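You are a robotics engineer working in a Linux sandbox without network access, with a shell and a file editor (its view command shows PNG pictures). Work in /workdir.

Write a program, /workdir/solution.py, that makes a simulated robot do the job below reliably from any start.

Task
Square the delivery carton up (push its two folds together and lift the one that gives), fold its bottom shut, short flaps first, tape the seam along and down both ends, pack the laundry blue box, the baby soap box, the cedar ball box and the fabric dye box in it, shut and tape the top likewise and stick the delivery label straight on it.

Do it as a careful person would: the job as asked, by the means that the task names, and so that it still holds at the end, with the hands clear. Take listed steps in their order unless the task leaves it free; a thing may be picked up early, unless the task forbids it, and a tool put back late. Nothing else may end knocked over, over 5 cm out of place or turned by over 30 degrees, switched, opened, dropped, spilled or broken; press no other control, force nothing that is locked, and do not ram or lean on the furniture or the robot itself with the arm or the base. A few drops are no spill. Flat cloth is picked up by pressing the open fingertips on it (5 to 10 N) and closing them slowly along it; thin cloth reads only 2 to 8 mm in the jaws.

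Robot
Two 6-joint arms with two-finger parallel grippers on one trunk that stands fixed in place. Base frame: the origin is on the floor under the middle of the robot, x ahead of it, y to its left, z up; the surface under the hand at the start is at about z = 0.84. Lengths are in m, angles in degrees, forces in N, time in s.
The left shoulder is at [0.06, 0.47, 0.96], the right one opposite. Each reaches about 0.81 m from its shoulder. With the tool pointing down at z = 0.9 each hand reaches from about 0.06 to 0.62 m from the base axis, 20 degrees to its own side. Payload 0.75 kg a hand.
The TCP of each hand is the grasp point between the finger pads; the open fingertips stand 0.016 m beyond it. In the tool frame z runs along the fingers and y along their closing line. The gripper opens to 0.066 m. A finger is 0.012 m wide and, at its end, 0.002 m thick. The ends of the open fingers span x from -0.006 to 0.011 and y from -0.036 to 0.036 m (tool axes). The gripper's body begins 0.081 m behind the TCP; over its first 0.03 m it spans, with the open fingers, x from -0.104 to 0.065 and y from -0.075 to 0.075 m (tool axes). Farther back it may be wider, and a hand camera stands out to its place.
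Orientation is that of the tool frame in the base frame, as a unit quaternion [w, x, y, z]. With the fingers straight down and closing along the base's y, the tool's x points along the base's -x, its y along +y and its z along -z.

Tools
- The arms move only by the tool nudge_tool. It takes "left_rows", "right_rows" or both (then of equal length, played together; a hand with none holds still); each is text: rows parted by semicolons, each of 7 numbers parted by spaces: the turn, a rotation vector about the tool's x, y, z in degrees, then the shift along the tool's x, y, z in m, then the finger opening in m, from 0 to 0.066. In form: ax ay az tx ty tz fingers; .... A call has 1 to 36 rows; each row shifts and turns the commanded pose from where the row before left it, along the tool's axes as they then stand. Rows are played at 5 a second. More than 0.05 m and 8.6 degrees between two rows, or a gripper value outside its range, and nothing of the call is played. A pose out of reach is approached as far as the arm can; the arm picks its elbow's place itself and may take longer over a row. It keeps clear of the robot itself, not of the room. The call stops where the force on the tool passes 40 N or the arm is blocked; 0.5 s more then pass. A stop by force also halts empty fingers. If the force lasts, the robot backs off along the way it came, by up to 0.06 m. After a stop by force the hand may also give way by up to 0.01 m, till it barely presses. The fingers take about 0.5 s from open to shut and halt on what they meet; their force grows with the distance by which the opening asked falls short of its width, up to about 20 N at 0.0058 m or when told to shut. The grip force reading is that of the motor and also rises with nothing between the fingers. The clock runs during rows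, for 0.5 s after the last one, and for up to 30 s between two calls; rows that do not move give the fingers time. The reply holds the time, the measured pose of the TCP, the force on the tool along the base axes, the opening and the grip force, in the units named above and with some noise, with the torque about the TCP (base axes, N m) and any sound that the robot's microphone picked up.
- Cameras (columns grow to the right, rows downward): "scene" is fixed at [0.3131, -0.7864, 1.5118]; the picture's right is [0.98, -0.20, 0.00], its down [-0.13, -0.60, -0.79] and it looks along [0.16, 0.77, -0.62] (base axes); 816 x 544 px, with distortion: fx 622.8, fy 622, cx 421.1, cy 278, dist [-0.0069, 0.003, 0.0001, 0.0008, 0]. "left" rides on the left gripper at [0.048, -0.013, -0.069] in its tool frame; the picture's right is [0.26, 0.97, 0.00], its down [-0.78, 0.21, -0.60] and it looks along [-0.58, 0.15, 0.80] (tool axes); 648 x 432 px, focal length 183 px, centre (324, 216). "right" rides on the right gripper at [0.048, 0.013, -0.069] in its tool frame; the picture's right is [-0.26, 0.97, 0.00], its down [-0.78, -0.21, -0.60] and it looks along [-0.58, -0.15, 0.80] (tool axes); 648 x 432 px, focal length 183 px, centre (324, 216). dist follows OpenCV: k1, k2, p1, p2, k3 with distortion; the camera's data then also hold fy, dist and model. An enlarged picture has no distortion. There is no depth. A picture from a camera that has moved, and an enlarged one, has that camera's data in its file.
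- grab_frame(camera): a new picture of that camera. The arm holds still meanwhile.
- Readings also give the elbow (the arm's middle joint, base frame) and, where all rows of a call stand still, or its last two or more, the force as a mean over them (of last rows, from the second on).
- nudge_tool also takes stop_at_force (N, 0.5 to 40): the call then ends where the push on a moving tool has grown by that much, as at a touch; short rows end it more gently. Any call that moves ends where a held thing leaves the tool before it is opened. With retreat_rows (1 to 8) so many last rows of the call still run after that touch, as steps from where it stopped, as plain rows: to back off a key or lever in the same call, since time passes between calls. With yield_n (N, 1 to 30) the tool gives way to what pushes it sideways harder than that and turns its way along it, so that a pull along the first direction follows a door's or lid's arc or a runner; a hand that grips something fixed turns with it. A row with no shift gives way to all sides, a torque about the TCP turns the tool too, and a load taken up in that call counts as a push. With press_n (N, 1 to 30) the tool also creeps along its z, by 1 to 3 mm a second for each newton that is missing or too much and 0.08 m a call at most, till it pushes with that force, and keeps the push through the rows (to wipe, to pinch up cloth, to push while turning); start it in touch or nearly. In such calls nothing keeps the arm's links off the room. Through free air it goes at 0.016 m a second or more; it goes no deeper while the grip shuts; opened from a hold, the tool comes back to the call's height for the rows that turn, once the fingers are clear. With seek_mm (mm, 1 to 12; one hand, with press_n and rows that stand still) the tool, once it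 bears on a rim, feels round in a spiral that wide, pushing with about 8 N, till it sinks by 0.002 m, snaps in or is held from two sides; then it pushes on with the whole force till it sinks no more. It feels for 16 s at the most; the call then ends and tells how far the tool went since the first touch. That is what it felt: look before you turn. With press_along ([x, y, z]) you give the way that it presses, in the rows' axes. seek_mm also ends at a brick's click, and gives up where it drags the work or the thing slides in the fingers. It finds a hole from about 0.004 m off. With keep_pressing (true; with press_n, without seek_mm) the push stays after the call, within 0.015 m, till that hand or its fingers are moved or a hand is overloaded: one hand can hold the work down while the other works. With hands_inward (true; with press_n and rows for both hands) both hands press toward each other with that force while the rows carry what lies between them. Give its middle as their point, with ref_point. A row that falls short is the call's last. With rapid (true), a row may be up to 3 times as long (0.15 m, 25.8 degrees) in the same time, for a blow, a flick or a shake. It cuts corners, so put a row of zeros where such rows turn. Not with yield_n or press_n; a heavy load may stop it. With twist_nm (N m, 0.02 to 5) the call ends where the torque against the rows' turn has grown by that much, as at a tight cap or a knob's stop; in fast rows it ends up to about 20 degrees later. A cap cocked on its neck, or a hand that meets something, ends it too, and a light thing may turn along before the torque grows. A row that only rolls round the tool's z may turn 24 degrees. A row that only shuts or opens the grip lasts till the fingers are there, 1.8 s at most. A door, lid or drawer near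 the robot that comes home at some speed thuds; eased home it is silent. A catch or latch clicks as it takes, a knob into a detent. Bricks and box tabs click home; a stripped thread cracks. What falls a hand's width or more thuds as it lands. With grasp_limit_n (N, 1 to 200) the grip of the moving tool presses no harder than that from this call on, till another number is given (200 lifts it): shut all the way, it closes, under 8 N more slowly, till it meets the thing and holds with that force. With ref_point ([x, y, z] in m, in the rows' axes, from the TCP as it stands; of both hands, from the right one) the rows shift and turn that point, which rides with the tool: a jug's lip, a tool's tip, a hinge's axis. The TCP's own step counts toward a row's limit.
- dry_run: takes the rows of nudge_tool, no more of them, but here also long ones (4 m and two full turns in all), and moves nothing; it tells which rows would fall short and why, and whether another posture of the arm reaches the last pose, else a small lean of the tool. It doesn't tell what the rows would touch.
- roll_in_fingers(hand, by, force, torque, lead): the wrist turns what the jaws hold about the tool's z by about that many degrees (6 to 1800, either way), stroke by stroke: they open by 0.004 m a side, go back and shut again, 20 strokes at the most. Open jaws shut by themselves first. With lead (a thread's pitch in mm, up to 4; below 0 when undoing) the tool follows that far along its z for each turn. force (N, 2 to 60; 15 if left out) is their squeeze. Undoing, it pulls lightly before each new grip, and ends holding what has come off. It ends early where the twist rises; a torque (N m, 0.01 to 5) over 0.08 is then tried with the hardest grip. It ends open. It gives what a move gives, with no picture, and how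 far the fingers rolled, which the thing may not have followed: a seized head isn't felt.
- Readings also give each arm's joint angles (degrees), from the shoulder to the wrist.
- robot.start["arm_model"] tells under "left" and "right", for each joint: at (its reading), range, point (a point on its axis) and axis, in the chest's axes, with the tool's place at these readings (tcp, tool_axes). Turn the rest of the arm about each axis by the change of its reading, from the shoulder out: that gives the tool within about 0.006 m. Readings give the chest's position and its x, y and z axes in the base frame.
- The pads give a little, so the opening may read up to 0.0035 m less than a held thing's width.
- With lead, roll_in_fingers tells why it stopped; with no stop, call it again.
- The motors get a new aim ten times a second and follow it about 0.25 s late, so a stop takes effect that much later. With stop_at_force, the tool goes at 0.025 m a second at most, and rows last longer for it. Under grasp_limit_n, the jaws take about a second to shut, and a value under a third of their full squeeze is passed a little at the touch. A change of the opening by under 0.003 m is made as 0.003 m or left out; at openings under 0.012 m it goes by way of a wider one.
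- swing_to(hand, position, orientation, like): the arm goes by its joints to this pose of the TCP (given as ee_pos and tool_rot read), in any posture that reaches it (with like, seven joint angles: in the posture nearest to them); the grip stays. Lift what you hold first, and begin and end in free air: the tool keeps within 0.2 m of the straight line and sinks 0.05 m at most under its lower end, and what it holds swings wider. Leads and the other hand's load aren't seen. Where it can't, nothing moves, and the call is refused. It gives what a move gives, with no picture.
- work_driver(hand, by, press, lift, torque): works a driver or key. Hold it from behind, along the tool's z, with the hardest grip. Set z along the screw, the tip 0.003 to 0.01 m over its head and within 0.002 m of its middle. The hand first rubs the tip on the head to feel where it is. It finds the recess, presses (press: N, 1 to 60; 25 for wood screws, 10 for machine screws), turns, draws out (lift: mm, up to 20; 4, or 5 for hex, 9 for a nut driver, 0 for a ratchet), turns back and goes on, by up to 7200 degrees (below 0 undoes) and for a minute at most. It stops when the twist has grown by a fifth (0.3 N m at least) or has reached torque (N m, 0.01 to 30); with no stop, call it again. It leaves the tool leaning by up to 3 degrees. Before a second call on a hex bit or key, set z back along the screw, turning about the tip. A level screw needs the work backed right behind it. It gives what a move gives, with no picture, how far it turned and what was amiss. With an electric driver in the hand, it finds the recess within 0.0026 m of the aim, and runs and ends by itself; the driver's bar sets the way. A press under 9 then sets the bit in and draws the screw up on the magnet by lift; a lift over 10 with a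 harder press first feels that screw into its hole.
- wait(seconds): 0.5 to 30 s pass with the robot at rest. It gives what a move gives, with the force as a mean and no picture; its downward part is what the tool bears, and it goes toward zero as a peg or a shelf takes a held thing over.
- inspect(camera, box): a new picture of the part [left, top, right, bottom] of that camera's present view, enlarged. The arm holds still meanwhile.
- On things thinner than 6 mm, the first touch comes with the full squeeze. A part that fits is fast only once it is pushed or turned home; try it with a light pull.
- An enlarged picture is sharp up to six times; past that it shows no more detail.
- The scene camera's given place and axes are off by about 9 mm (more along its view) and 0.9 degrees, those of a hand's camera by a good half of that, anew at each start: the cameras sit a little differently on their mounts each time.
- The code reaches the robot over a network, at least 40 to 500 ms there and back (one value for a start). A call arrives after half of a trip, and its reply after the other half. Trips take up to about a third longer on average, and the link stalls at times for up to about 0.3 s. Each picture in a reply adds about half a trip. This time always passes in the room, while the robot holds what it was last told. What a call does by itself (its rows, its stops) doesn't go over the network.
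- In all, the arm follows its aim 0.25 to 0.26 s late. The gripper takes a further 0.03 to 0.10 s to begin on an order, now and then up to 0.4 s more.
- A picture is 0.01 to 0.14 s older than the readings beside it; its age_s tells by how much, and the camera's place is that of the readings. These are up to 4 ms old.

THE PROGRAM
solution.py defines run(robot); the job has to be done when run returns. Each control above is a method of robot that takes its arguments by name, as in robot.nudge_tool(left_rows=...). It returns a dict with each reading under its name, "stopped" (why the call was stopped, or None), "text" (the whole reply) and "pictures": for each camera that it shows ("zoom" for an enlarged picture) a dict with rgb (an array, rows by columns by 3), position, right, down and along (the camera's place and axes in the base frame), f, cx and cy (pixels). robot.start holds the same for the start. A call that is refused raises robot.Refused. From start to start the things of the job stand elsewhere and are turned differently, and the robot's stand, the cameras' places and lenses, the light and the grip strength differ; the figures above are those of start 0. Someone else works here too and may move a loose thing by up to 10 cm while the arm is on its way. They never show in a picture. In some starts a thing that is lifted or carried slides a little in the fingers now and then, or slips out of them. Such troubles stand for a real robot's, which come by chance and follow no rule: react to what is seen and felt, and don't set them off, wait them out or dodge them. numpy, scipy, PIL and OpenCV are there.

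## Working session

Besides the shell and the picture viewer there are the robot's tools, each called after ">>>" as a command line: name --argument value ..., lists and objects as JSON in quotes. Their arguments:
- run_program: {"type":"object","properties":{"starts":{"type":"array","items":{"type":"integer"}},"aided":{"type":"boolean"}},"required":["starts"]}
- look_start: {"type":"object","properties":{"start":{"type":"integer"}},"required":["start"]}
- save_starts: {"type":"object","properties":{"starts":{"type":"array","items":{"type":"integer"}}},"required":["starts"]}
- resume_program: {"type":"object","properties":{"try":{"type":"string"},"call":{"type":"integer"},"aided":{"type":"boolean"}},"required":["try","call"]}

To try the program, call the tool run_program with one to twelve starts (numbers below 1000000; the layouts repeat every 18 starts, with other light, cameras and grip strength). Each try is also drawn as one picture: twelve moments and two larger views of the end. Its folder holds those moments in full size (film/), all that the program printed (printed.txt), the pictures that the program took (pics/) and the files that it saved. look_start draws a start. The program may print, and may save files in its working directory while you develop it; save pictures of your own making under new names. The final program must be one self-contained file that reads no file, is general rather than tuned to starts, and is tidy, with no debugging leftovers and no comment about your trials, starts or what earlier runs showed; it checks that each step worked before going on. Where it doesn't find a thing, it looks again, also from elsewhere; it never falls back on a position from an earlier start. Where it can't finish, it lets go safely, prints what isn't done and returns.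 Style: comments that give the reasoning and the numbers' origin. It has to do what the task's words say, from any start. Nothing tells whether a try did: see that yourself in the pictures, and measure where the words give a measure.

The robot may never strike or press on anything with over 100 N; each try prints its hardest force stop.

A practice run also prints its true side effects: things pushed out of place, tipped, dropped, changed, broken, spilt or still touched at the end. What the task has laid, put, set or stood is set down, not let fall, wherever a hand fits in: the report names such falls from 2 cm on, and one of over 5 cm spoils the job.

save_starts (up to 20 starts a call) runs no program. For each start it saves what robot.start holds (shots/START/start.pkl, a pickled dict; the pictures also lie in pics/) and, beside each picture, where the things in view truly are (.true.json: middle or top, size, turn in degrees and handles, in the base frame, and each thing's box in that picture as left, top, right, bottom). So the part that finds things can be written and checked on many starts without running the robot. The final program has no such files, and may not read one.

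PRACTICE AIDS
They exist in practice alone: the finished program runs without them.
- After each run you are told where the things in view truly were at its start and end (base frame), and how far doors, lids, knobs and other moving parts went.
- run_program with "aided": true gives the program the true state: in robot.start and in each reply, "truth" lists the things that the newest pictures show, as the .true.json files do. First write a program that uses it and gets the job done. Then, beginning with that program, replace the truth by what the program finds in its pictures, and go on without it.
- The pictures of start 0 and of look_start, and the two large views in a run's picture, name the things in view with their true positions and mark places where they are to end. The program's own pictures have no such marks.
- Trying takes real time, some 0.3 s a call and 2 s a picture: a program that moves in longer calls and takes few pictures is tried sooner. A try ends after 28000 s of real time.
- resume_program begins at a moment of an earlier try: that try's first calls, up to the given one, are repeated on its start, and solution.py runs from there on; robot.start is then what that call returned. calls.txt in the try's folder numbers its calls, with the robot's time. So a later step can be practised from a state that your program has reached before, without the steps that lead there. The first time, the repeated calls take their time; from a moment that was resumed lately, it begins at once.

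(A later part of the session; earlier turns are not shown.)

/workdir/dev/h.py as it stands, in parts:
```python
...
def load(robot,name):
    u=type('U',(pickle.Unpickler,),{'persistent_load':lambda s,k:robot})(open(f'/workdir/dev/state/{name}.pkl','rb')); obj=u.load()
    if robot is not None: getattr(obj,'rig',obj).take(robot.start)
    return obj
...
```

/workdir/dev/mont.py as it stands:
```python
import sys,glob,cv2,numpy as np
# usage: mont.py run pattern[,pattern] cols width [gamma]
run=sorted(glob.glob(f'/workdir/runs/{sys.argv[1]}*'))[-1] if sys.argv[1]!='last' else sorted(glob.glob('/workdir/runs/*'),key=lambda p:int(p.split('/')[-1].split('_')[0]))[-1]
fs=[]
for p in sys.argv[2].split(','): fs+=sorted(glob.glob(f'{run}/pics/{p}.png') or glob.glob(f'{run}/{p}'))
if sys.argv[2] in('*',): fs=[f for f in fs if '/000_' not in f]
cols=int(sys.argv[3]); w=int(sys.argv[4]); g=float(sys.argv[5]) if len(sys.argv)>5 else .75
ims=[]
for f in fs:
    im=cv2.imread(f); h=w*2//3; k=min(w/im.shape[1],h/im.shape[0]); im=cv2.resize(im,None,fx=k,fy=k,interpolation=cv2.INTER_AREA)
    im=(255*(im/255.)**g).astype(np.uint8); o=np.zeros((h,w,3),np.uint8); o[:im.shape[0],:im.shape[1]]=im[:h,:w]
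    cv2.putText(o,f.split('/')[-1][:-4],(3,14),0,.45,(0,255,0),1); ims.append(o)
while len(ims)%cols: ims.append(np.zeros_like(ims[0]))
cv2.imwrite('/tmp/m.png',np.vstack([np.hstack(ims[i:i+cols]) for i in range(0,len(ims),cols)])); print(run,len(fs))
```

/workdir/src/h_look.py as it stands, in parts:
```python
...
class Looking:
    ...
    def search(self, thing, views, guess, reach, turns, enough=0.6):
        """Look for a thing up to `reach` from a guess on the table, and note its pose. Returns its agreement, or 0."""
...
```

View /tmp/m1.png

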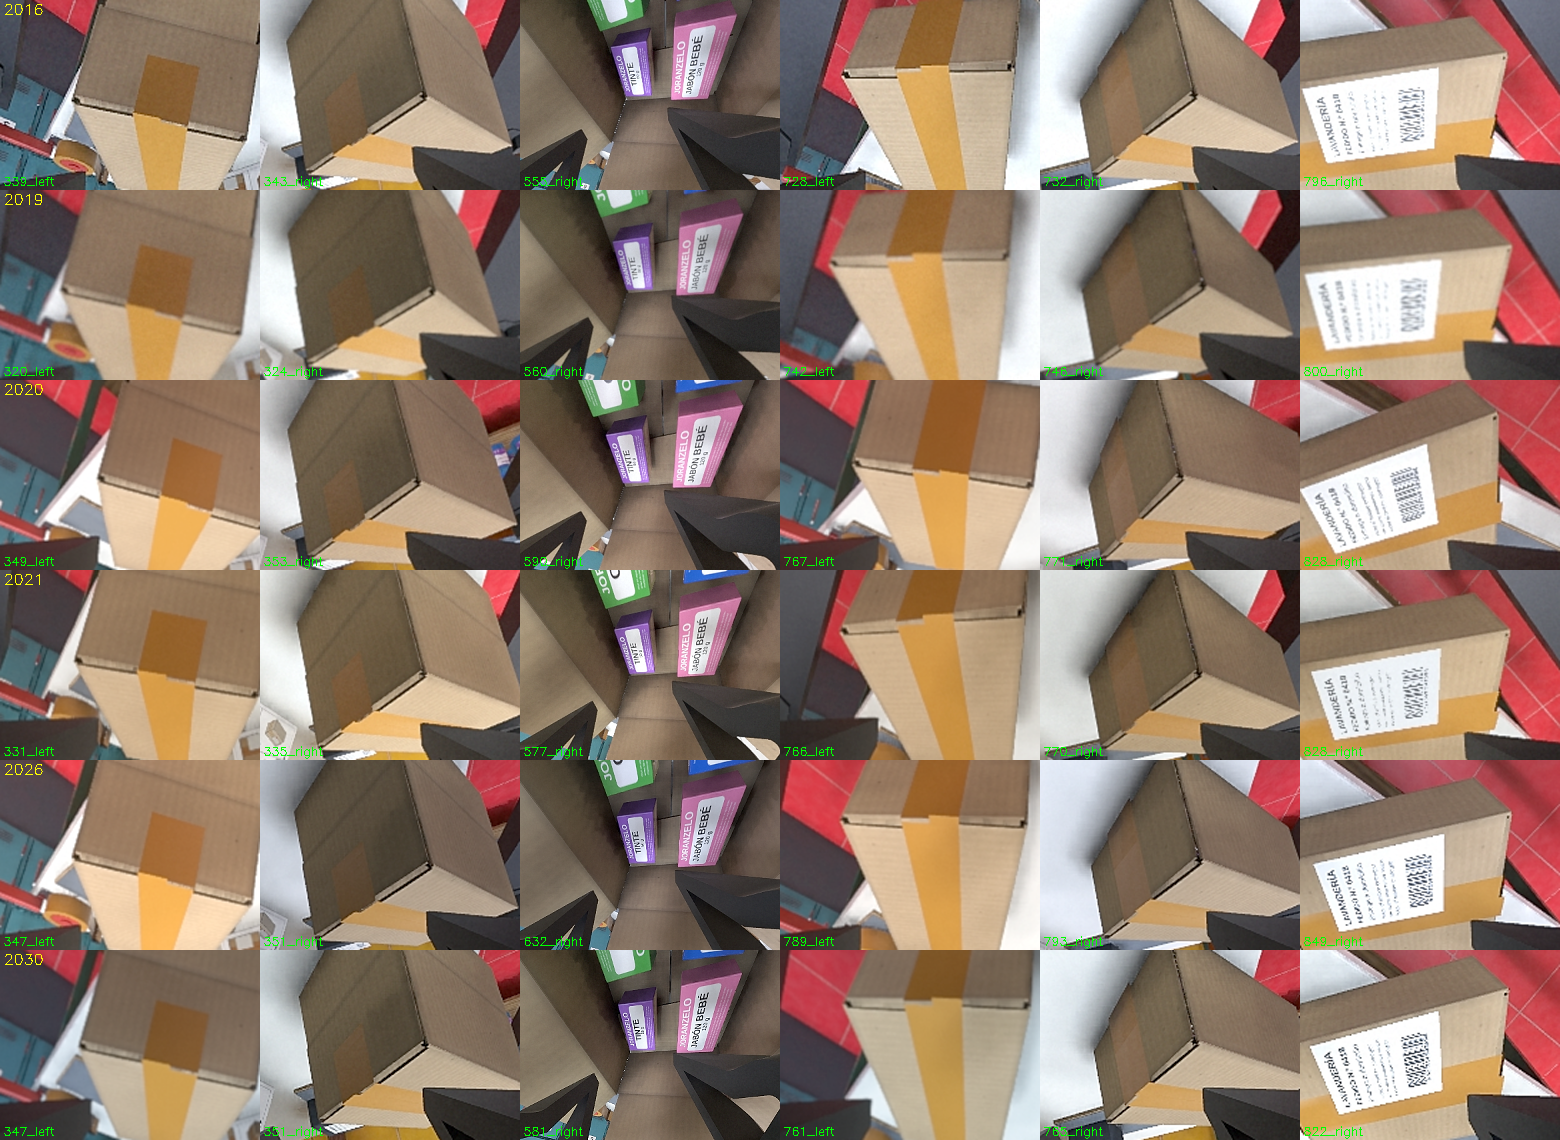

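>>> run_program --starts '[2027,2028,2029,2031,2032,2033]'

```text
start 2027: the program ran to its end; ended at 1091 s after 725 calls; force stops 0; side effects: none; picture: runs/129_start2027/film.png
truly, at the start (base frame, m): laundry blue box middle [0.431, 0.24, 0.869], turned -92.0 degrees; delivery carton inside top [0.399, -0.066, 0.918], turned -90.0 degrees; baby soap box middle [0.428, 0.13, 0.868], turned -92.0 degrees; cedar ball box middle [0.346, 0.242, 0.87], turned -92.0 degrees; fabric dye box middle [0.343, 0.132, 0.867], turned -92.0 degrees; delivery label middle [0.554, 0.181, 0.926], turned -92.0 degrees; delivery carton left bottom flap middle [0.359, -0.031, 0.848], turned to 0.0 degrees (shut 90.0, open 0.0); delivery carton front bottom flap middle [0.355, -0.066, 0.842], turned to 0.0 degrees (shut 90.0, open 0.0); delivery carton back bottom flap middle [0.354, -0.216, 0.851], turned to 0.0 degrees (shut 90.0, open 0.0); delivery carton left wall middle [0.444, -0.031, 0.848], turned to 2.0 degrees (shut 90.0, open 0.0); delivery carton right bottom flap middle [0.357, -0.251, 0.844], turned to -0.0 degrees (shut 90.0, open 0.0); delivery carton back wall middle [0.443, -0.216, 0.851], turned to 178.0 degrees (shut 90.0, open 0.0); goods board middle [0.474, 0.184, 0.845], turned -92.0 degrees; delivery carton right wall middle [0.442, -0.252, 0.844], turned to 2.0 degrees (shut 90.0, open 0.0); delivery carton left top flap middle [0.529, -0.032, 0.848], turned to 0.0 degrees (shut 90.0, open 0.0); delivery carton front top flap middle [0.533, -0.067, 0.842], turned to 0.0 degrees (shut 90.0, open 0.0)
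truly, at the end (base frame, m): delivery carton middle [0.279, -0.174, 0.892], turned 133.0 degrees; delivery label middle [0.314, -0.147, 0.945], turned -136.0 degrees; red tape gun middle [0.473, -0.436, 0.88], turned -1.0 degrees; tape gun board middle [0.475, -0.439, 0.845], turned -92.0 degrees; delivery carton left top flap middle [0.382, -0.174, 0.939], turned to 89.9 degrees (shut 90.0, open 0.0); delivery carton left wall middle [0.41, -0.2, 0.892], turned to 87.4 degrees (shut 90.0, open 0.0); delivery carton front top flap middle [0.307, -0.148, 0.943], turned to 90.2 degrees (shut 90.0, open 0.0)
truly, parts that move: delivery carton left bottom flap turns from 90 (shut) to 0 (open) degrees: 0 at the start, 0 to 155.3 on the way, 89.7 at the end; delivery carton front bottom flap turns from 90 (shut) to 0 (open) degrees: 0 at the start, -0.7 to 90.4 on the way, 90 at the end; delivery carton back bottom flap turns from 90 (shut) to 0 (open) degrees: 0 at the start, -0.9 to 90.5 on the way, 90 at the end; delivery carton left wall turns from 90 (shut) to 0 (open) degrees: 2 at the start, 2 to 132.1 on the way, 87.4 at the end; delivery carton right bottom flap turns from 90 (shut) to 0 (open) degrees: -0 at the start, -0 to 159.7 on the way, 89.7 at the end; delivery carton back wall turns from 90 (shut) to 0 (open) degrees: 178 at the start, 47.9 to 178 on the way, 92.6 at the end; delivery carton right wall turns from 90 (shut) to 0 (open) degrees: 2 at the start, 2 to 132.1 on the way, 87.4 at the end; delivery carton left top flap turns from 90 (shut) to 0 (open) degrees: 0 at the start, 0 to 109 on the way, 89.9 at the end

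start 2028: the program ran to its end; ended at 1100 s after 751 calls; force stops 0; side effects: none; picture: runs/129_start2028/film.png
truly, at the start (base frame, m): delivery carton middle [0.445, -0.115, 0.842], turned -90.0 degrees; laundry blue box middle [0.435, 0.2, 0.869], turned -90.0 degrees; delivery carton inside top [0.4, -0.115, 0.918], turned -90.0 degrees; baby soap box middle [0.435, 0.09, 0.868], turned -90.0 degrees; cedar ball box middle [0.35, 0.2, 0.87], turned -90.0 degrees; fabric dye box middle [0.35, 0.09, 0.867], turned -90.0 degrees; delivery label middle [0.56, 0.145, 0.926], turned -90.0 degrees; delivery carton left bottom flap middle [0.36, -0.08, 0.848], turned to 0.0 degrees (shut 90.0, open 0.0); delivery carton front bottom flap middle [0.356, -0.115, 0.842], turned to 0.0 degrees (shut 90.0, open 0.0); goods board middle [0.48, 0.145, 0.845], turned -90.0 degrees; delivery carton left wall middle [0.445, -0.08, 0.848], turned to 2.0 degrees (shut 90.0, open 0.0); delivery carton back bottom flap middle [0.356, -0.265, 0.851], turned to 0.0 degrees (shut 90.0, open 0.0); delivery carton right bottom flap middle [0.36, -0.3, 0.844], turned to -0.0 degrees (shut 90.0, open 0.0); label feeder middle [0.586, 0.145, 0.888], turned -90.0 degrees; delivery carton back wall middle [0.445, -0.265, 0.851], turned to 178.0 degrees (shut 90.0, open 0.0); delivery carton left top flap middle [0.53, -0.08, 0.848], turned to 0.0 degrees (shut 90.0, open 0.0)
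truly, at the end (base frame, m): delivery carton middle [0.276, -0.174, 0.892], turned 133.0 degrees; delivery label middle [0.31, -0.146, 0.945], turned -135.0 degrees; red tape gun middle [0.47, -0.474, 0.88], turned -4.0 degrees; tape gun board middle [0.469, -0.479, 0.845], turned -94.0 degrees; delivery carton left wall middle [0.408, -0.201, 0.892], turned to 88.4 degrees (shut 90.0, open 0.0); delivery carton left top flap middle [0.381, -0.174, 0.939], turned to 89.8 degrees (shut 90.0, open 0.0); delivery carton front top flap middle [0.304, -0.148, 0.943], turned to 90.1 degrees (shut 90.0, open 0.0)
truly, parts that move: delivery carton left bottom flap turns from 90 (shut) to 0 (open) degrees: 0 at the start, 0 to 151.7 on the way, 89.7 at the end; delivery carton front bottom flap turns from 90 (shut) to 0 (open) degrees: 0 at the start, -0.1 to 90.4 on the way, 90 at the end; delivery carton left wall turns from 90 (shut) to 0 (open) degrees: 2 at the start, 2 to 132.7 on the way, 88.4 at the end; delivery carton back bottom flap turns from 90 (shut) to 0 (open) degrees: 0 at the start, 0 to 90.4 on the way, 90 at the end; delivery carton right bottom flap turns from 90 (shut) to 0 (open) degrees: -0 at the start, -0 to 150.2 on the way, 89.7 at the end; delivery carton back wall turns from 90 (shut) to 0 (open) degrees: 178 at the start, 47.3 to 178 on the way, 91.6 at the end; delivery carton left top flap turns from 90 (shut) to 0 (open) degrees: 0 at the start, 0 to 109.7 on the way, 89.8 at the end; delivery carton right wall turns from 90 (shut) to 0 (open) degrees: 2 at the start, 2 to 88.7 on the way, 88.4 at the end

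start 2029: the program ran to its end; ended at 1380 s after 1033 calls; force stops 8, the hardest at 49 N; side effects: pc gun is still touched; picture: runs/129_start2029/film.png
truly, at the start (base frame, m): delivery carton middle [0.445, -0.115, 0.842], turned -90.0 degrees; laundry blue box middle [0.435, 0.2, 0.869], turned -90.0 degrees; delivery carton inside top [0.4, -0.115, 0.918], turned -90.0 degrees; baby soap box middle [0.435, 0.09, 0.868], turned -90.0 degrees; cedar ball box middle [0.35, 0.2, 0.87], turned -90.0 degrees; fabric dye box middle [0.35, 0.09, 0.867], turned -90.0 degrees; delivery label middle [0.56, 0.145, 0.926], turned -90.0 degrees; delivery carton front bottom flap middle [0.356, -0.115, 0.842], turned to 0.0 degrees (shut 90.0, open 0.0); delivery carton left bottom flap middle [0.36, -0.08, 0.848], turned to 0.0 degrees (shut 90.0, open 0.0); delivery carton back bottom flap middle [0.356, -0.265, 0.851], turned to 0.0 degrees (shut 90.0, open 0.0); delivery carton left wall middle [0.445, -0.08, 0.848], turned to 2.0 degrees (shut 90.0, open 0.0); delivery carton back wall middle [0.445, -0.265, 0.851], turned to 178.0 degrees (shut 90.0, open 0.0); delivery carton left top flap middle [0.53, -0.08, 0.848], turned to 0.0 degrees (shut 90.0, open 0.0); delivery carton front top flap middle [0.534, -0.115, 0.842], turned to 0.0 degrees (shut 90.0, open 0.0); delivery carton back top flap middle [0.534, -0.265, 0.851], turned to 0.0 degrees (shut 90.0, open 0.0); red tape gun middle [0.476, -0.472, 0.88], turned 0.0 degrees
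truly, at the end (base frame, m): delivery carton middle [0.28, -0.173, 0.892], turned 135.0 degrees; delivery label middle [0.56, 0.145, 0.926], turned -90.0 degrees; red tape gun middle [0.316, -0.472, 0.904], turned 1.0 degrees; tape gun board middle [0.476, -0.471, 0.845], turned -91.0 degrees; delivery carton back top flap middle [0.359, -0.089, 0.943], turned to 90.3 degrees (shut 90.0, open 0.0); delivery carton right top flap middle [0.282, -0.064, 0.939], turned to 90.0 degrees (shut 90.0, open 0.0); delivery carton front top flap middle [0.308, -0.147, 0.943], turned to 90.1 degrees (shut 90.0, open 0.0); delivery carton back wall middle [0.386, -0.062, 0.892], turned to 92.0 degrees (shut 90.0, open 0.0); delivery carton right wall middle [0.255, -0.038, 0.892], turned to 88.0 degrees (shut 90.0, open 0.0); goods board middle [0.48, 0.145, 0.845], turned -90.0 degrees
truly, parts that move: delivery carton front bottom flap turns from 90 (shut) to 0 (open) degrees: 0 at the start, -0.1 to 90.5 on the way, 90.1 at the end; delivery carton left bottom flap turns from 90 (shut) to 0 (open) degrees: 0 at the start, 0 to 155.4 on the way, 89.7 at the end; delivery carton back bottom flap turns from 90 (shut) to 0 (open) degrees: 0 at the start, 0 to 90.4 on the way, 90 at the end; delivery carton left wall turns from 90 (shut) to 0 (open) degrees: 2 at the start, 2 to 133.8 on the way, 88 at the end; delivery carton back wall turns from 90 (shut) to 0 (open) degrees: 178 at the start, 46.2 to 178 on the way, 92 at the end; delivery carton left top flap turns from 90 (shut) to 0 (open) degrees: 0 at the start, 0 to 111.2 on the way, 90 at the end; delivery carton front top flap turns from 90 (shut) to 0 (open) degrees: 0 at the start, -59.4 to 90.3 on the way, 90.1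 at the end; delivery carton back top flap turns from 90 (shut) to 0 (open) degrees: 0 at the start, -69.2 to 90.5 on the way, 90.3 at the end
tape the top: a move was stopped: stopped in row 1 (right hand): the force on the tool passed its limit at 40 N (the readings are from after the stop); the commanded pose is now the measured one
put the tape gun back: a move was stopped: stopped in row 3 (right hand): the force on the tool passed its limit at 40 N (the readings are from after the stop); the commanded pose is now the measured one
put the tape gun back: a move was stopped: stopped in row 3 (right hand): the force on the tool passed its limit at 41 N (the readings are from after the stop); the commanded pose is now the measured one
put the tape gun back: a move was stopped: stopped in row 2 (right hand): the force on the tool passed its limit at 49 N (the readings are from after the stop); the commanded pose is now the measured one
put the tape gun back: a move was stopped: stopped in row 3 (right hand): the force on the tool passed its limit at 40 N (the readings are from after the stop); the commanded pose is now the measured one
put the tape gun back: a move was stopped: stopped in row 3 (right hand): the force on the tool passed its limit at 40 N (the readings are from after the stop); the commanded pose is now the measured one
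put the tape gun back: a move was stopped: stopped in row 3 (right hand): the force on the tool passed its limit at 40 N (the readings are from after the stop); the commanded pose is now the measured one
Stopped, because six tries to put the tape gun back failed. Not done: put the tape gun back, stick the label on.
Not all is cleared away, because a move was stopped: stopped in row 3 (right hand): the force on the tool passed its limit at 40 N (the readings are from after the stop); the commanded pose is now the measured one.

start 2031: the program ran to its end; ended at 1146 s after 730 calls; force stops 0; side effects: none; picture: runs/129_start2031/film.png
truly, at the start (base frame, m): delivery carton middle [0.445, -0.065, 0.842], turned -90.0 degrees; laundry blue box middle [0.437, 0.249, 0.869], turned -90.0 degrees; delivery carton inside top [0.4, -0.065, 0.918], turned -90.0 degrees; baby soap box middle [0.437, 0.139, 0.868], turned -90.0 degrees; cedar ball box middle [0.352, 0.248, 0.87], turned -90.0 degrees; fabric dye box middle [0.352, 0.138, 0.867], turned -90.0 degrees; delivery label middle [0.562, 0.194, 0.926], turned -90.0 degrees; delivery carton left bottom flap middle [0.36, -0.03, 0.848], turned to 0.0 degrees (shut 90.0, open 0.0); delivery carton front bottom flap middle [0.356, -0.065, 0.842], turned to 0.0 degrees (shut 90.0, open 0.0); delivery carton back bottom flap middle [0.356, -0.215, 0.851], turned to 0.0 degrees (shut 90.0, open 0.0); delivery carton left wall middle [0.445, -0.03, 0.848], turned to 2.0 degrees (shut 90.0, open 0.0); goods board middle [0.482, 0.194, 0.845], turned -90.0 degrees; delivery carton right bottom flap middle [0.36, -0.25, 0.844], turned to -0.0 degrees (shut 90.0, open 0.0); delivery carton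 back wall middle [0.445, -0.215, 0.851], turned to 178.0 degrees (shut 90.0, open 0.0); label feeder middle [0.588, 0.194, 0.888], turned -90.0 degrees; delivery carton right wall middle [0.445, -0.25, 0.844], turned to 2.0 degrees (shut 90.0, open 0.0)
truly, at the end (base frame, m): delivery carton middle [0.28, -0.178, 0.892], turned 134.0 degrees; delivery label middle [0.313, -0.149, 0.945], turned -135.0 degrees; red tape gun middle [0.467, -0.427, 0.88], turned -4.0 degrees; tape gun board middle [0.47, -0.43, 0.845], turned -95.0 degrees; delivery carton left top flap middle [0.384, -0.177, 0.939], turned to 89.8 degrees (shut 90.0, open 0.0); delivery carton left wall middle [0.411, -0.204, 0.892], turned to 87.6 degrees (shut 90.0, open 0.0); delivery carton front top flap middle [0.308, -0.152, 0.943], turned to 90.2 degrees (shut 90.0, open 0.0); goods board middle [0.482, 0.194, 0.845], turned -90.0 degrees
truly, parts that move: delivery carton left bottom flap turns from 90 (shut) to 0 (open) degrees: 0 at the start, 0 to 153.6 on the way, 89.7 at the end; delivery carton front bottom flap turns from 90 (shut) to 0 (open) degrees: 0 at the start, -0.1 to 90.3 on the way, 90 at the end; delivery carton back bottom flap turns from 90 (shut) to 0 (open) degrees: 0 at the start, 0 to 90.3 on the way, 90 at the end; delivery carton left wall turns from 90 (shut) to 0 (open) degrees: 2 at the start, 2 to 133 on the way, 87.6 at the end; delivery carton right bottom flap turns from 90 (shut) to 0 (open) degrees: -0 at the start, -0 to 149.5 on the way, 89.7 at the end; delivery carton back wall turns from 90 (shut) to 0 (open) degrees: 178 at the start, 47 to 178 on the way, 92.4 at the end; delivery carton right wall turns from 90 (shut) to 0 (open) degrees: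 2 at the start, 2 to 133 on the way, 87.6 at the end; delivery carton left top flap turns from 90 (shut) to 0 (open) degrees: 0 at the start, 0 to 110.4 on the way, 89.8 at the end

start 2032: the program ran to its end; ended at 1160 s after 780 calls; force stops 0; side effects: none; picture: runs/129_start2032/film.png
truly, at the start (base frame, m): laundry blue box middle [0.432, 0.196, 0.869], turned -92.0 degrees; delivery carton inside top [0.4, -0.115, 0.918], turned -90.0 degrees; baby soap box middle [0.427, 0.086, 0.868], turned -92.0 degrees; cedar ball box middle [0.347, 0.199, 0.87], turned -92.0 degrees; fabric dye box middle [0.342, 0.089, 0.867], turned -92.0 degrees; delivery label middle [0.554, 0.136, 0.926], turned -92.0 degrees; delivery carton left bottom flap middle [0.36, -0.08, 0.848], turned to 0.0 degrees (shut 90.0, open 0.0); delivery carton front bottom flap middle [0.356, -0.115, 0.842], turned to 0.0 degrees (shut 90.0, open 0.0); goods board middle [0.474, 0.139, 0.845], turned -92.0 degrees; delivery carton left wall middle [0.445, -0.08, 0.848], turned to 2.0 degrees (shut 90.0, open 0.0); delivery carton back bottom flap middle [0.356, -0.265, 0.851], turned to 0.0 degrees (shut 90.0, open 0.0); delivery carton right bottom flap middle [0.36, -0.3, 0.844], turned to -0.0 degrees (shut 90.0, open 0.0); delivery carton back wall middle [0.445, -0.265, 0.851], turned to 178.0 degrees (shut 90.0, open 0.0); label feeder middle [0.58, 0.135, 0.888], turned -92.0 degrees; delivery carton left top flap middle [0.53, -0.08, 0.848], turned to 0.0 degrees (shut 90.0, open 0.0); delivery carton front top flap middle [0.534, -0.115, 0.842], turned to 0.0 degrees (shut 90.0, open 0.0)
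truly, at the end (base frame, m): delivery carton middle [0.281, -0.177, 0.892], turned 134.0 degrees; delivery label middle [0.312, -0.15, 0.945], turned -135.0 degrees; red tape gun middle [0.463, -0.467, 0.88], turned 0.0 degrees; tape gun board middle [0.463, -0.471, 0.845], turned -90.0 degrees; delivery carton left top flap middle [0.384, -0.176, 0.939], turned to 89.8 degrees (shut 90.0, open 0.0); delivery carton left wall middle [0.412, -0.202, 0.892], turned to 87.4 degrees (shut 90.0, open 0.0); delivery carton front top flap middle [0.309, -0.151, 0.943], turned to 90.1 degrees (shut 90.0, open 0.0)
truly, parts that move: delivery carton left bottom flap turns from 90 (shut) to 0 (open) degrees: 0 at the start, 0 to 147.9 on the way, 89.7 at the end; delivery carton front bottom flap turns from 90 (shut) to 0 (open) degrees: 0 at the start, -0.1 to 90.3 on the way, 90 at the end; delivery carton left wall turns from 90 (shut) to 0 (open) degrees: 2 at the start, 2 to 132.5 on the way, 87.4 at the end; delivery carton back bottom flap turns from 90 (shut) to 0 (open) degrees: 0 at the start, 0 to 90.4 on the way, 90 at the end; delivery carton right bottom flap turns from 90 (shut) to 0 (open) degrees: -0 at the start, -0 to 152.4 on the way, 89.7 at the end; delivery carton back wall turns from 90 (shut) to 0 (open) degrees: 178 at the start, 47.5 to 178 on the way, 92.6 at the end; delivery carton left top flap turns from 90 (shut) to 0 (open) degrees: 0 at the start, 0 to 110.5 on the way, 89.8 at the end; delivery carton front top flap turns from 90 (shut) to 0 (open) degrees: 0 at the start, -62.8 to 90.3 on the way, 90.1 at the end

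start 2033: the program ran to its end; ended at 1211 s after 782 calls; force stops 0; side effects: none; picture: runs/129_start2033/film.png
truly, at the start (base frame, m): delivery carton middle [0.445, -0.115, 0.842], turned -90.0 degrees; laundry blue box middle [0.435, 0.2, 0.869], turned -90.0 degrees; delivery carton inside top [0.4, -0.115, 0.918], turned -90.0 degrees; baby soap box middle [0.435, 0.09, 0.868], turned -90.0 degrees; cedar ball box middle [0.35, 0.2, 0.87], turned -90.0 degrees; fabric dye box middle [0.35, 0.09, 0.867], turned -90.0 degrees; delivery label middle [0.56, 0.145, 0.926], turned -90.0 degrees; delivery carton left bottom flap middle [0.36, -0.08, 0.848], turned to 0.0 degrees (shut 90.0, open 0.0); delivery carton front bottom flap middle [0.356, -0.115, 0.842], turned to 0.0 degrees (shut 90.0, open 0.0); delivery carton left wall middle [0.445, -0.08, 0.848], turned to 2.0 degrees (shut 90.0, open 0.0); delivery carton back bottom flap middle [0.356, -0.265, 0.851], turned to 0.0 degrees (shut 90.0, open 0.0); delivery carton back wall middle [0.445, -0.265, 0.851], turned to 178.0 degrees (shut 90.0, open 0.0); delivery carton left top flap middle [0.53, -0.08, 0.848], turned to 0.0 degrees (shut 90.0, open 0.0); delivery carton front top flap middle [0.534, -0.115, 0.842], turned to 0.0 degrees (shut 90.0, open 0.0); delivery carton back top flap middle [0.534, -0.265, 0.851], turned to 0.0 degrees (shut 90.0, open 0.0); goods board middle [0.48, 0.145, 0.845], turned -90.0 degrees
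truly, at the end (base frame, m): delivery carton middle [0.283, -0.17, 0.892], turned 134.0 degrees; delivery label middle [0.316, -0.144, 0.945], turned -135.0 degrees; red tape gun middle [0.472, -0.49, 0.88], turned -1.0 degrees; tape gun board middle [0.476, -0.492, 0.845], turned -92.0 degrees; delivery carton front top flap middle [0.31, -0.144, 0.943], turned to 90.1 degrees (shut 90.0, open 0.0)
truly, parts that move: delivery carton left bottom flap turns from 90 (shut) to 0 (open) degrees: 0 at the start, 0 to 155.8 on the way, 89.7 at the end; delivery carton front bottom flap turns from 90 (shut) to 0 (open) degrees: 0 at the start, -0.1 to 90.5 on the way, 90.1 at the end; delivery carton left wall turns from 90 (shut) to 0 (open) degrees: 2 at the start, 2 to 132.5 on the way, 87.8 at the end; delivery carton back bottom flap turns from 90 (shut) to 0 (open) degrees: 0 at the start, -0.1 to 90.4 on the way, 90 at the end; delivery carton back wall turns from 90 (shut) to 0 (open) degrees: 178 at the start, 47.5 to 178 on the way, 92.2 at the end; delivery carton left top flap turns from 90 (shut) to 0 (open) degrees: 0 at the start, 0 to 110.3 on the way, 89.8 at the end; delivery carton front top flap turns from 90 (shut) to 0 (open) degrees: 0 at the start, -60.7 to 90.3 on the way, 90.1 at the end; delivery carton back top flap turns from 90 (shut) to 0 (open) degrees: 0 at the start, -70.8 to 90.4 on the way, 90.1 at the end
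```

View /workdir/runs/129_start2029/film.png

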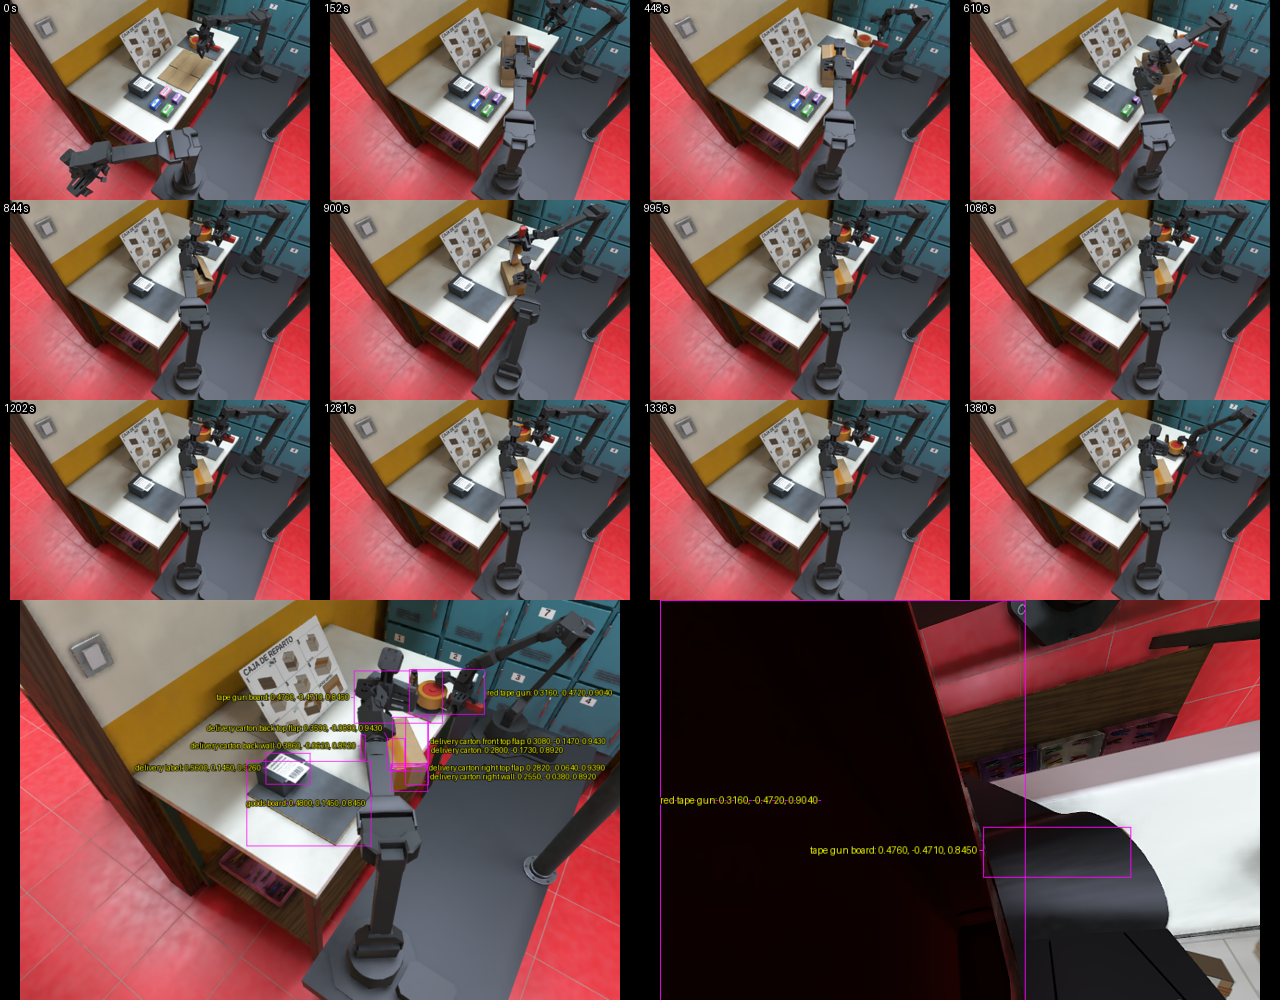

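```bash
cd /workdir/dev; grep wait ../runs/129_start2029/calls.txt | tr '\n' ';'; echo; sed -n '580,900p' ../runs/129_start2029/calls.txt | awk '{printf "%s:%d%s ", $1,$2,substr($4,1,1)}'
```

```text
74 109.0 s wait;113 176.1 s wait;125 202.6 s wait;132 222.8 s wait;156 257.7 s wait;367 525.2 s wait;552 748.0 s wait;587 814.9 s wait;
580:789n 581:791n 582:793s 583:795s 584:797s 585:798s 586:804n 587:814w 588:818n 589:819n 590:821n 591:823s 592:823g 593:825s 594:825g 595:825g 596:829s 597:829g 598:830s 599:831g 600:832n 601:834n 602:836n 603:839n 604:841s 605:843s 606:843g 607:843g 608:843g 609:844s 610:847s 611:847g 612:847g 613:847g 614:853n 615:855s 616:856s 617:859s 618:860s 619:860g 620:860g 621:864n 622:864n 623:866n 624:867n 625:868n 626:869n 627:870n 628:871n 629:871n 630:871g 631:871g 632:875n 633:876n 634:877n 635:878n 636:879n 637:879g 638:879g 639:881n 640:881n 641:884n 642:887n 643:887g 644:887g 645:888n 646:889n 647:890n 648:891n 649:892n 650:893n 651:893n 652:894n 653:895n 654:896n 655:897n 656:897n 657:898n 658:899n 659:900n 660:900g 661:900g 662:902n 663:903n 664:904n 665:905n 666:906n 667:907n 668:908n 669:908n 670:909n 671:910n 672:911n 673:912n 674:912n 675:913n 676:914n 677:915n 678:916n 679:920n 680:921n 681:922n 682:922n 683:924n 684:924g 685:924g 686:925n 687:926n 688:927n 689:929n 690:930n 691:931n 692:933n 693:934n 694:935n 695:936n 696:937n 697:939n 698:940n 699:941n 700:941g 701:941g 702:944n 703:946n 704:948n 705:950n 706:951n 707:951n 708:952n 709:953n 710:954n 711:955n 712:956n 713:957n 714:958n 715:961n 716:962n 717:970s 718:971s 719:973s 720:974s 721:976s 722:978n 723:979n 724:980n 725:985n 726:986n 727:989n 728:991s 729:992n 730:994s 731:994g 732:994g 733:994g 734:997s 735:999n 736:1000n 737:1000n 738:1002n 739:1004n 740:1006s 741:1006g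 742:1007n 743:1010s 744:1010g 745:1010g 746:1012g 747:1012g 748:1012g 749:1014s 750:1014g 751:1016s 752:1016g 753:1018s 754:1018g 755:1020n 756:1021n 757:1022n 758:1023n 759:1024n 760:1026n 761:1028n 762:1031s 763:1033s 764:1033g 765:1033g 766:1033g 767:1035s 768:1037n 769:1037n 770:1038n 771:1039n 772:1040n 773:1045n 774:1046n 775:1049n 776:1051s 777:1052s 778:1052g 779:1052g 780:1052g 781:1055s 782:1056n 783:1057n 784:1059n 785:1061n 786:1063s 787:1063g 788:1065n 789:1067s 790:1067g 791:1067g 792:1071s 793:1071g 794:1072s 795:1072g 796:1074n 797:1076n 798:1076n 799:1078n 800:1081n 801:1084s 802:1085s 803:1085g 804:1085g 805:1086g 806:1088s 807:1089n 808:1090n 809:1091n 810:1091n 811:1092n 812:1098n 813:1099n 814:1102n 815:1104s 816:1105s 817:1105g 818:1105g 819:1105g 820:1108s 821:1109n 822:1110n 823:1111n 824:1111n 825:1113n 826:1116n 827:1117s 828:1117g 829:1119n 830:1122s 831:1122g 832:1122g 833:1125s 834:1125g 835:1127s 836:1127g 837:1129n 838:1129n 839:1130n 840:1132n 841:1132n 842:1139n 843:1141n 844:1144s 845:1146s 846:1146g 847:1146g 848:1146g 849:1148s 850:1150n 851:1151n 852:1151n 853:1152n 854:1153n 855:1158n 856:1159n 857:1162n 858:1164s 859:1165s 860:1165g 861:1165g 862:1165g 863:1168s 864:1170n 865:1170n 866:1171n 867:1173n 868:1175n 869:1177s 870:1177g 871:1179n 872:1181s 873:1181g 874:1181g 875:1185s 876:1185g 877:1186s 878:1186g 879:1188n 880:1189n 881:1190n 882:1190n 883:1192n 884:1193n 885:1195n 886:1197n 887:1200s 888:1201s 889:1202g 890:1202g 891:1202g 892:1204s 893:1205n 894:1206n 895:1207n 896:1208n 897:1209n 898:1214n 899:1215n 900:1218n 
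```

```bash
cd /workdir; cat > solution.py <<'E'
def run(robot):
    def show(r): print(r['right_ee_pos'], r['right_contact_force'], r.get('right_torque'), r['right_joint angles'], r['right_opening'], r['stopped'])
    show(robot.start)
    g = robot.grab_frame(camera='scene')
    for k in range(12):
        r = robot.nudge_tool(right_rows='0 0 0 0 0 0.003 0'); show(r)
        if r['stopped']: break
    robot.grab_frame(camera='left'); robot.grab_frame(camera='right')
    robot.inspect(camera='scene', box=[480,60,680,220])
E
```

```text
(no output)
```

>>> resume_program --try "129_start2029" --call 724

```text
start 2029: the program ran to its end; ended at 982 s after 5 calls; force stops 1, the hardest at 46 N; side effects: pc gun is still touched; picture: runs/130_start2029/film.png
truly, at the start (base frame, m): delivery carton middle [0.445, -0.115, 0.842], turned -90.0 degrees; laundry blue box middle [0.435, 0.2, 0.869], turned -90.0 degrees; delivery carton inside top [0.4, -0.115, 0.918], turned -90.0 degrees; baby soap box middle [0.435, 0.09, 0.868], turned -90.0 degrees; cedar ball box middle [0.35, 0.2, 0.87], turned -90.0 degrees; fabric dye box middle [0.35, 0.09, 0.867], turned -90.0 degrees; delivery label middle [0.56, 0.145, 0.926], turned -90.0 degrees; delivery carton front bottom flap middle [0.356, -0.115, 0.842], turned to 0.0 degrees (shut 90.0, open 0.0); delivery carton left bottom flap middle [0.36, -0.08, 0.848], turned to 0.0 degrees (shut 90.0, open 0.0); delivery carton back bottom flap middle [0.356, -0.265, 0.851], turned to 0.0 degrees (shut 90.0, open 0.0); delivery carton left wall middle [0.445, -0.08, 0.848], turned to 2.0 degrees (shut 90.0, open 0.0); delivery carton back wall middle [0.445, -0.265, 0.851], turned to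 178.0 degrees (shut 90.0, open 0.0); delivery carton left top flap middle [0.53, -0.08, 0.848], turned to 0.0 degrees (shut 90.0, open 0.0); delivery carton front top flap middle [0.534, -0.115, 0.842], turned to 0.0 degrees (shut 90.0, open 0.0); delivery carton back top flap middle [0.534, -0.265, 0.851], turned to 0.0 degrees (shut 90.0, open 0.0); red tape gun middle [0.476, -0.472, 0.88], turned 0.0 degrees
truly, at the end (base frame, m): delivery carton middle [0.281, -0.175, 0.892], turned 134.0 degrees; delivery label middle [0.56, 0.145, 0.926], turned -90.0 degrees; red tape gun middle [0.314, -0.472, 0.901], turned 1.0 degrees; delivery carton right top flap middle [0.283, -0.066, 0.939], turned to 90.0 degrees (shut 90.0, open 0.0); delivery carton right wall middle [0.256, -0.039, 0.892], turned to 88.0 degrees (shut 90.0, open 0.0); delivery carton back top flap middle [0.36, -0.09, 0.943], turned to 90.3 degrees (shut 90.0, open 0.0); delivery carton back wall middle [0.387, -0.064, 0.892], turned to 92.0 degrees (shut 90.0, open 0.0); delivery carton front top flap middle [0.308, -0.148, 0.943], turned to 90.1 degrees (shut 90.0, open 0.0); tape gun board middle [0.477, -0.475, 0.845], turned -90.0 degrees; delivery carton left top flap middle [0.384, -0.173, 0.939], turned to 90.0 degrees (shut 90.0, open 0.0); goods board middle [0.48, 0.145, 0.845], turned -90.0 degrees; delivery carton left wall middle [0.412, -0.199, 0.892], turned to 88.0 degrees (shut 90.0, open 0.0); label feeder middle [0.586, 0.145, 0.888], turned -90.0 degrees
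truly, parts that move: delivery carton front bottom flap turns from 90 (shut) to 0 (open) degrees: 0 at the start, -0.1 to 90.5 on the way, 90 at the end; delivery carton left bottom flap turns from 90 (shut) to 0 (open) degrees: 0 at the start, 0 to 155.4 on the way, 89.7 at the end; delivery carton back bottom flap turns from 90 (shut) to 0 (open) degrees: 0 at the start, 0 to 90.4 on the way, 90 at the end; delivery carton left wall turns from 90 (shut) to 0 (open) degrees: 2 at the start, 2 to 133.8 on the way, 88 at the end; delivery carton back wall turns from 90 (shut) to 0 (open) degrees: 178 at the start, 46.2 to 178 on the way, 92 at the end; delivery carton left top flap turns from 90 (shut) to 0 (open) degrees: 0 at the start, 0 to 112.2 on the way, 90 at the end; delivery carton front top flap turns from 90 (shut) to 0 (open) degrees: 0 at the start, -58.8 to 90.3 on the way, 90.1 at the end; delivery carton back top flap turns from 90 (shut) to 0 (open) degrees: 0 at the start, -69.7 to 90.5 on the way, 90.3 at the end
[0.248, -0.4934, 0.8515] [22.0, 4.7, 31.3] [0.04, 4.54, -0.36] [-4.7, -17.1, 0.0, 152.4, -3.2, 42.0, -6.8] 0.0112 None
[0.2488, -0.4932, 0.8511] [8.2, -1.2, 2.8] [0.02, 1.85, -0.1] [-4.7, -16.8, 0.0, 152.3, -3.3, 41.8, -6.6] 0.0112 stopped in row 1 (right hand): the force on the tool passed its limit at 46 N (the readings are from after the stop); the commanded pose is now the measured one
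```

```bash
cd /workdir; python3 - <<'E'
import glob,re
for d in sorted(glob.glob('runs/12[45]_*')+glob.glob('runs/118_*')):
    o=[]
    for l in open(d+'/texts.txt'):
        m=re.search(r'right_joint angles: (\[.*?\])',l); f=re.search(r'right_contact_force: (\[.*?\])',l); p=re.search(r'right_ee_pos: (\[.*?\])',l)
        if m and f: o.append((eval(m[1])[3],l.split()[0],eval(m[1]),eval(f[1]),eval(p[1])))
    o.sort(reverse=True); g=re.search(r'gauge.*?(\[\[.*)',open(d+'/log.txt').read())
    print(d[5:],*o[0][1:],g and eval(g[1])[1])
E
python3 - <<'E'
import pickle
s=pickle.load(open('/workdir/shots/0/start.pkl','rb'))
for j in s['arm_model']['right']['joints'] if 'joints' in s['arm_model']['right'] else s['arm_model']['right'].items(): print(j)
E
```

```text
118_start36 #553 [63.4, -35.1, 0.0, 165.2, -130.1, 26.3, 144.7] [-1.4, -7.7, 2.0] [0.2457, -0.2503, 0.9749] [0.3, -0.6, 0.6, -1.2, -1.7, -3.1]
118_start38 #566 [51.5, -31.7, 0.0, 161.5, -154.6, 17.5, 162.7] [2.4, -1.8, 6.8] [0.27, -0.2479, 0.9745] [-0.1, 0.2, -0.1, -1.3, 1.2, -2.4]
118_start39 #662 [64.8, -7.8, 0.0, 168.8, -150.4, 51.2, 167.9] [0.1, 2.6, 6.4] [0.2507, -0.2452, 0.9076] [1.7, 0.4, -0.0, -4.2, -1.2, 4.0]
118_start40 #796 [60.5, -40.5, 0.0, 162.1, 67.0, -20.7, -59.9] [5.8, 6.9, 2.9] [0.2543, -0.2588, 0.9952] [-0.4, 0.1, 0.1, 0.2, 0.7, 2.0]
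118_start46 #688 [55.9, -32.4, 0.0, 170.8, -149.0, 30.6, 158.7] [1.3, -3.1, 10.8] [0.2535, -0.2773, 0.9501] [-0.3, -0.2, 0.3, 2.5, -1.1, -2.0]
118_start47 #552 [18.4, -48.7, 0.0, 170.7, -69.3, -22.3, 59.0] [7.1, 4.6, 2.6] [0.2649, -0.3272, 0.9683] [1.0, 0.1, 0.2, -1.7, -1.7, 1.2]
118_start50 #593 [43.7, -36.9, 0.0, 163.8, 6.3, -16.9, -3.5] [-1.6, -0.3, 7.6] [0.2775, -0.271, 0.9868] [-0.5, 0.5, -0.2, 0.2, 1.9, -1.9]
118_start53 #625 [86.7, -42.9, 0.0, 172.3, -105.9, 37.2, 125.3] [-4.4, 11.5, -1.2] [0.1882, -0.2618, 0.9542] [-1.0, -0.6, 0.0, 2.1, 2.5, -0.7]
124_start1002 #638 [72.2, -30.1, 0.0, 161.1, -121.7, 30.3, 134.4] [2.9, 10.6, -2.3] [0.2308, -0.2177, 0.9798] [-1.0, -0.6, -0.1, 3.0, -0.5, -1.6]
124_start112 #572 [23.6, -58.8, 0.0, 162.3, 58.0, 17.9, -65.2] [7.7, 3.6, 4.5] [0.262, -0.3247, 1.0204] [-0.3, 0.1, 0.1, 0.2, 0.6, 1.7]
124_start131 #613 [70.5, -31.6, 0.0, 160.8, -119.7, 28.3, 132.3] [-0.5, 9.5, -1.4] [0.2353, -0.2223, 0.9822] [0.1, -0.4, 0.1, 0.5, -0.3, 0.8]
124_start132 #551 [73.4, -43.1, 0.0, 170.7, -111.6, 30.5, 131.5] [0.0, -2.0, 6.9] [0.2176, -0.271, 0.9618] [-0.9, 0.2, 0.1, -0.6, -0.2, -3.3]
124_start142 #558 [87.4, -49.3, 0.0, 172.7, -97.0, 37.5, 117.8] [-4.7, 9.0, 0.7] [0.1898, -0.2733, 0.9609] [-0.8, -0.1, 0.4, 0.7, 2.1, -1.9]
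124_start158 #564 [43.9, -36.1, 0.0, 162.9, 8.0, -16.7, -4.5] [-2.1, -1.9, 6.1] [0.2808, -0.2686, 0.9884] [-0.2, 0.3, 0.1, 0.2, 1.8, -2.0]
125_start103 #687 [99.6, -18.9, 0.0, 172.6, -95.6, 61.2, 129.9] [-1.9, 8.3, -5.0] [0.2068, -0.2929, 0.9154] [-1.7, -0.5, -0.2, 3.5, 3.1, -0.1]
125_start110 #697 [57.0, -31.1, 0.0, 170.0, -143.8, 28.7, 158.2] [0.0, 2.9, 2.9] [0.2527, -0.2771, 0.9403] [0.0, 0.3, -0.1, -1.2, 1.2, -2.2]
125_start113 #572 [69.4, -31.4, 0.0, 161.1, -122.4, 28.3, 134.5] [1.1, 2.3, 4.1] [0.2381, -0.2242, 0.9821] [0.2, -0.4, -0.0, 0.4, -0.3, 0.8]
125_start122 #592 [49.7, -58.0, 0.0, 163.0, -11.2, 59.8, 12.4] [3.2, 7.1, 3.5] [0.1633, -0.4, 0.9023] [-0.4, 0.4, 0.0, 0.2, 1.8, -1.7]
125_start130 #40 [-38.9, -34.1, 0.0, 142.4, 77.3, 76.7, 47.8] [-2.4, -0.9, 5.1] [0.3318, -0.4456, 1.0925] [-0.4, 0.1, 0.1, 0.3, 0.6, 1.6]
('at', [60.09, 15.45, 0.0, 59.29, 0.04, 105.95, 59.99])
('range', [[-175.0, 175.0], [-104.0, 70.0], [0.0, 0.0], [2.0, 178.0], [-175.0, 175.0], [-105.0, 126.0], [-175.0, 175.0]])
('point', [[0.06, -0.47, -0.048], [0.06, -0.47, 0.0], [0.06, -0.47, 0.0], [0.1285, -0.351, 0.2733], [0.2247, -0.1838, 0.326], [0.2728, -0.1001, 0.3523], [0.2721, -0.1012, 0.2475]])
('axis', [[0.0, 0.0, 1.0], [-0.8668, 0.4987, 0.0], [0.0, 0.0, 0.0], [-0.8668, 0.4987, 0.0], [0.4811, 0.8362, 0.2632], [-0.8669, 0.4986, 0.0007], [-0.0066, -0.0102, -0.9999]])
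('slides', [False, False, False, False, False, False, False])
('tcp', [0.2716, -0.1022, 0.1525])
('tool_axes', [[-1.0, -0.001, 0.0058], [-0.001, 0.9999, -0.0101], [-0.0058, -0.0102, -0.9999]])
```

```bash
cd /workdir; ls runs/130_start2029/pics; python3 dev/mont.py 130 '*' 2 700
```

```text
778_scene.json
778_scene.png
780_left.json
780_left.png
781_right.json
781_right.png
782_zoom.json
782_zoom.png
/workdir/runs/130_start2029 4
```

View /tmp/m.png

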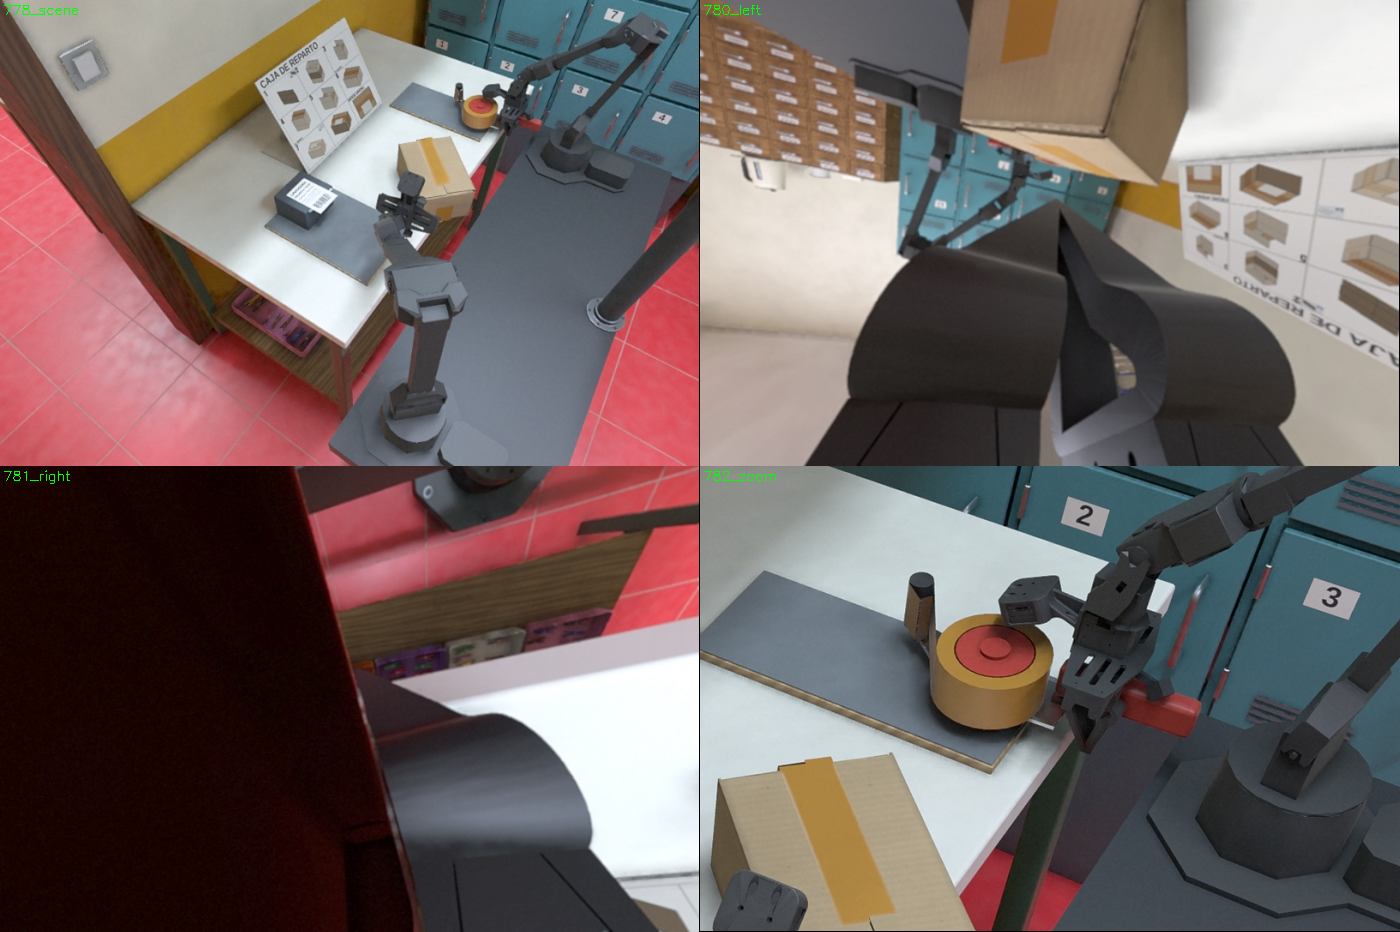

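```bash
cd /workdir; cat > solution.py <<'E'
def run(robot):
    def show(r): print(r['right_ee_pos'], r['right_contact_force'], r['right_torque'][1], r['right_joint angles'][3], r['right_opening'], bool(r['stopped']))
    def go(x,y,z,g=0,n=1):
        r=robot.nudge_tool(right_rows=';'.join(['0 0 0 %f %f %f %f'%(-x/n,y/n,-z/n,g)]*n)); return r
    def probe(name,g=0):
        print(name)
        for k in range(9):
            r=go(0,0,-0.006,g,2)
            if k%3==2 or r['stopped'] or r['right_contact_force'][2]>18: show(r)
            if r['stopped'] or r['right_contact_force'][2]>18: break
        go(0,0,0.006*k+0.01,g,3)
    show(robot.start)
    go(0,0,0.03,0,3); probe('same')
    go(0.012,0,0,0,2); probe('x+12')
    go(-0.012,-0.04,0,0,3); probe('y-40')
    go(0,0.08,0,0,5); probe('y+40')
E
```

```text
(no output)
```

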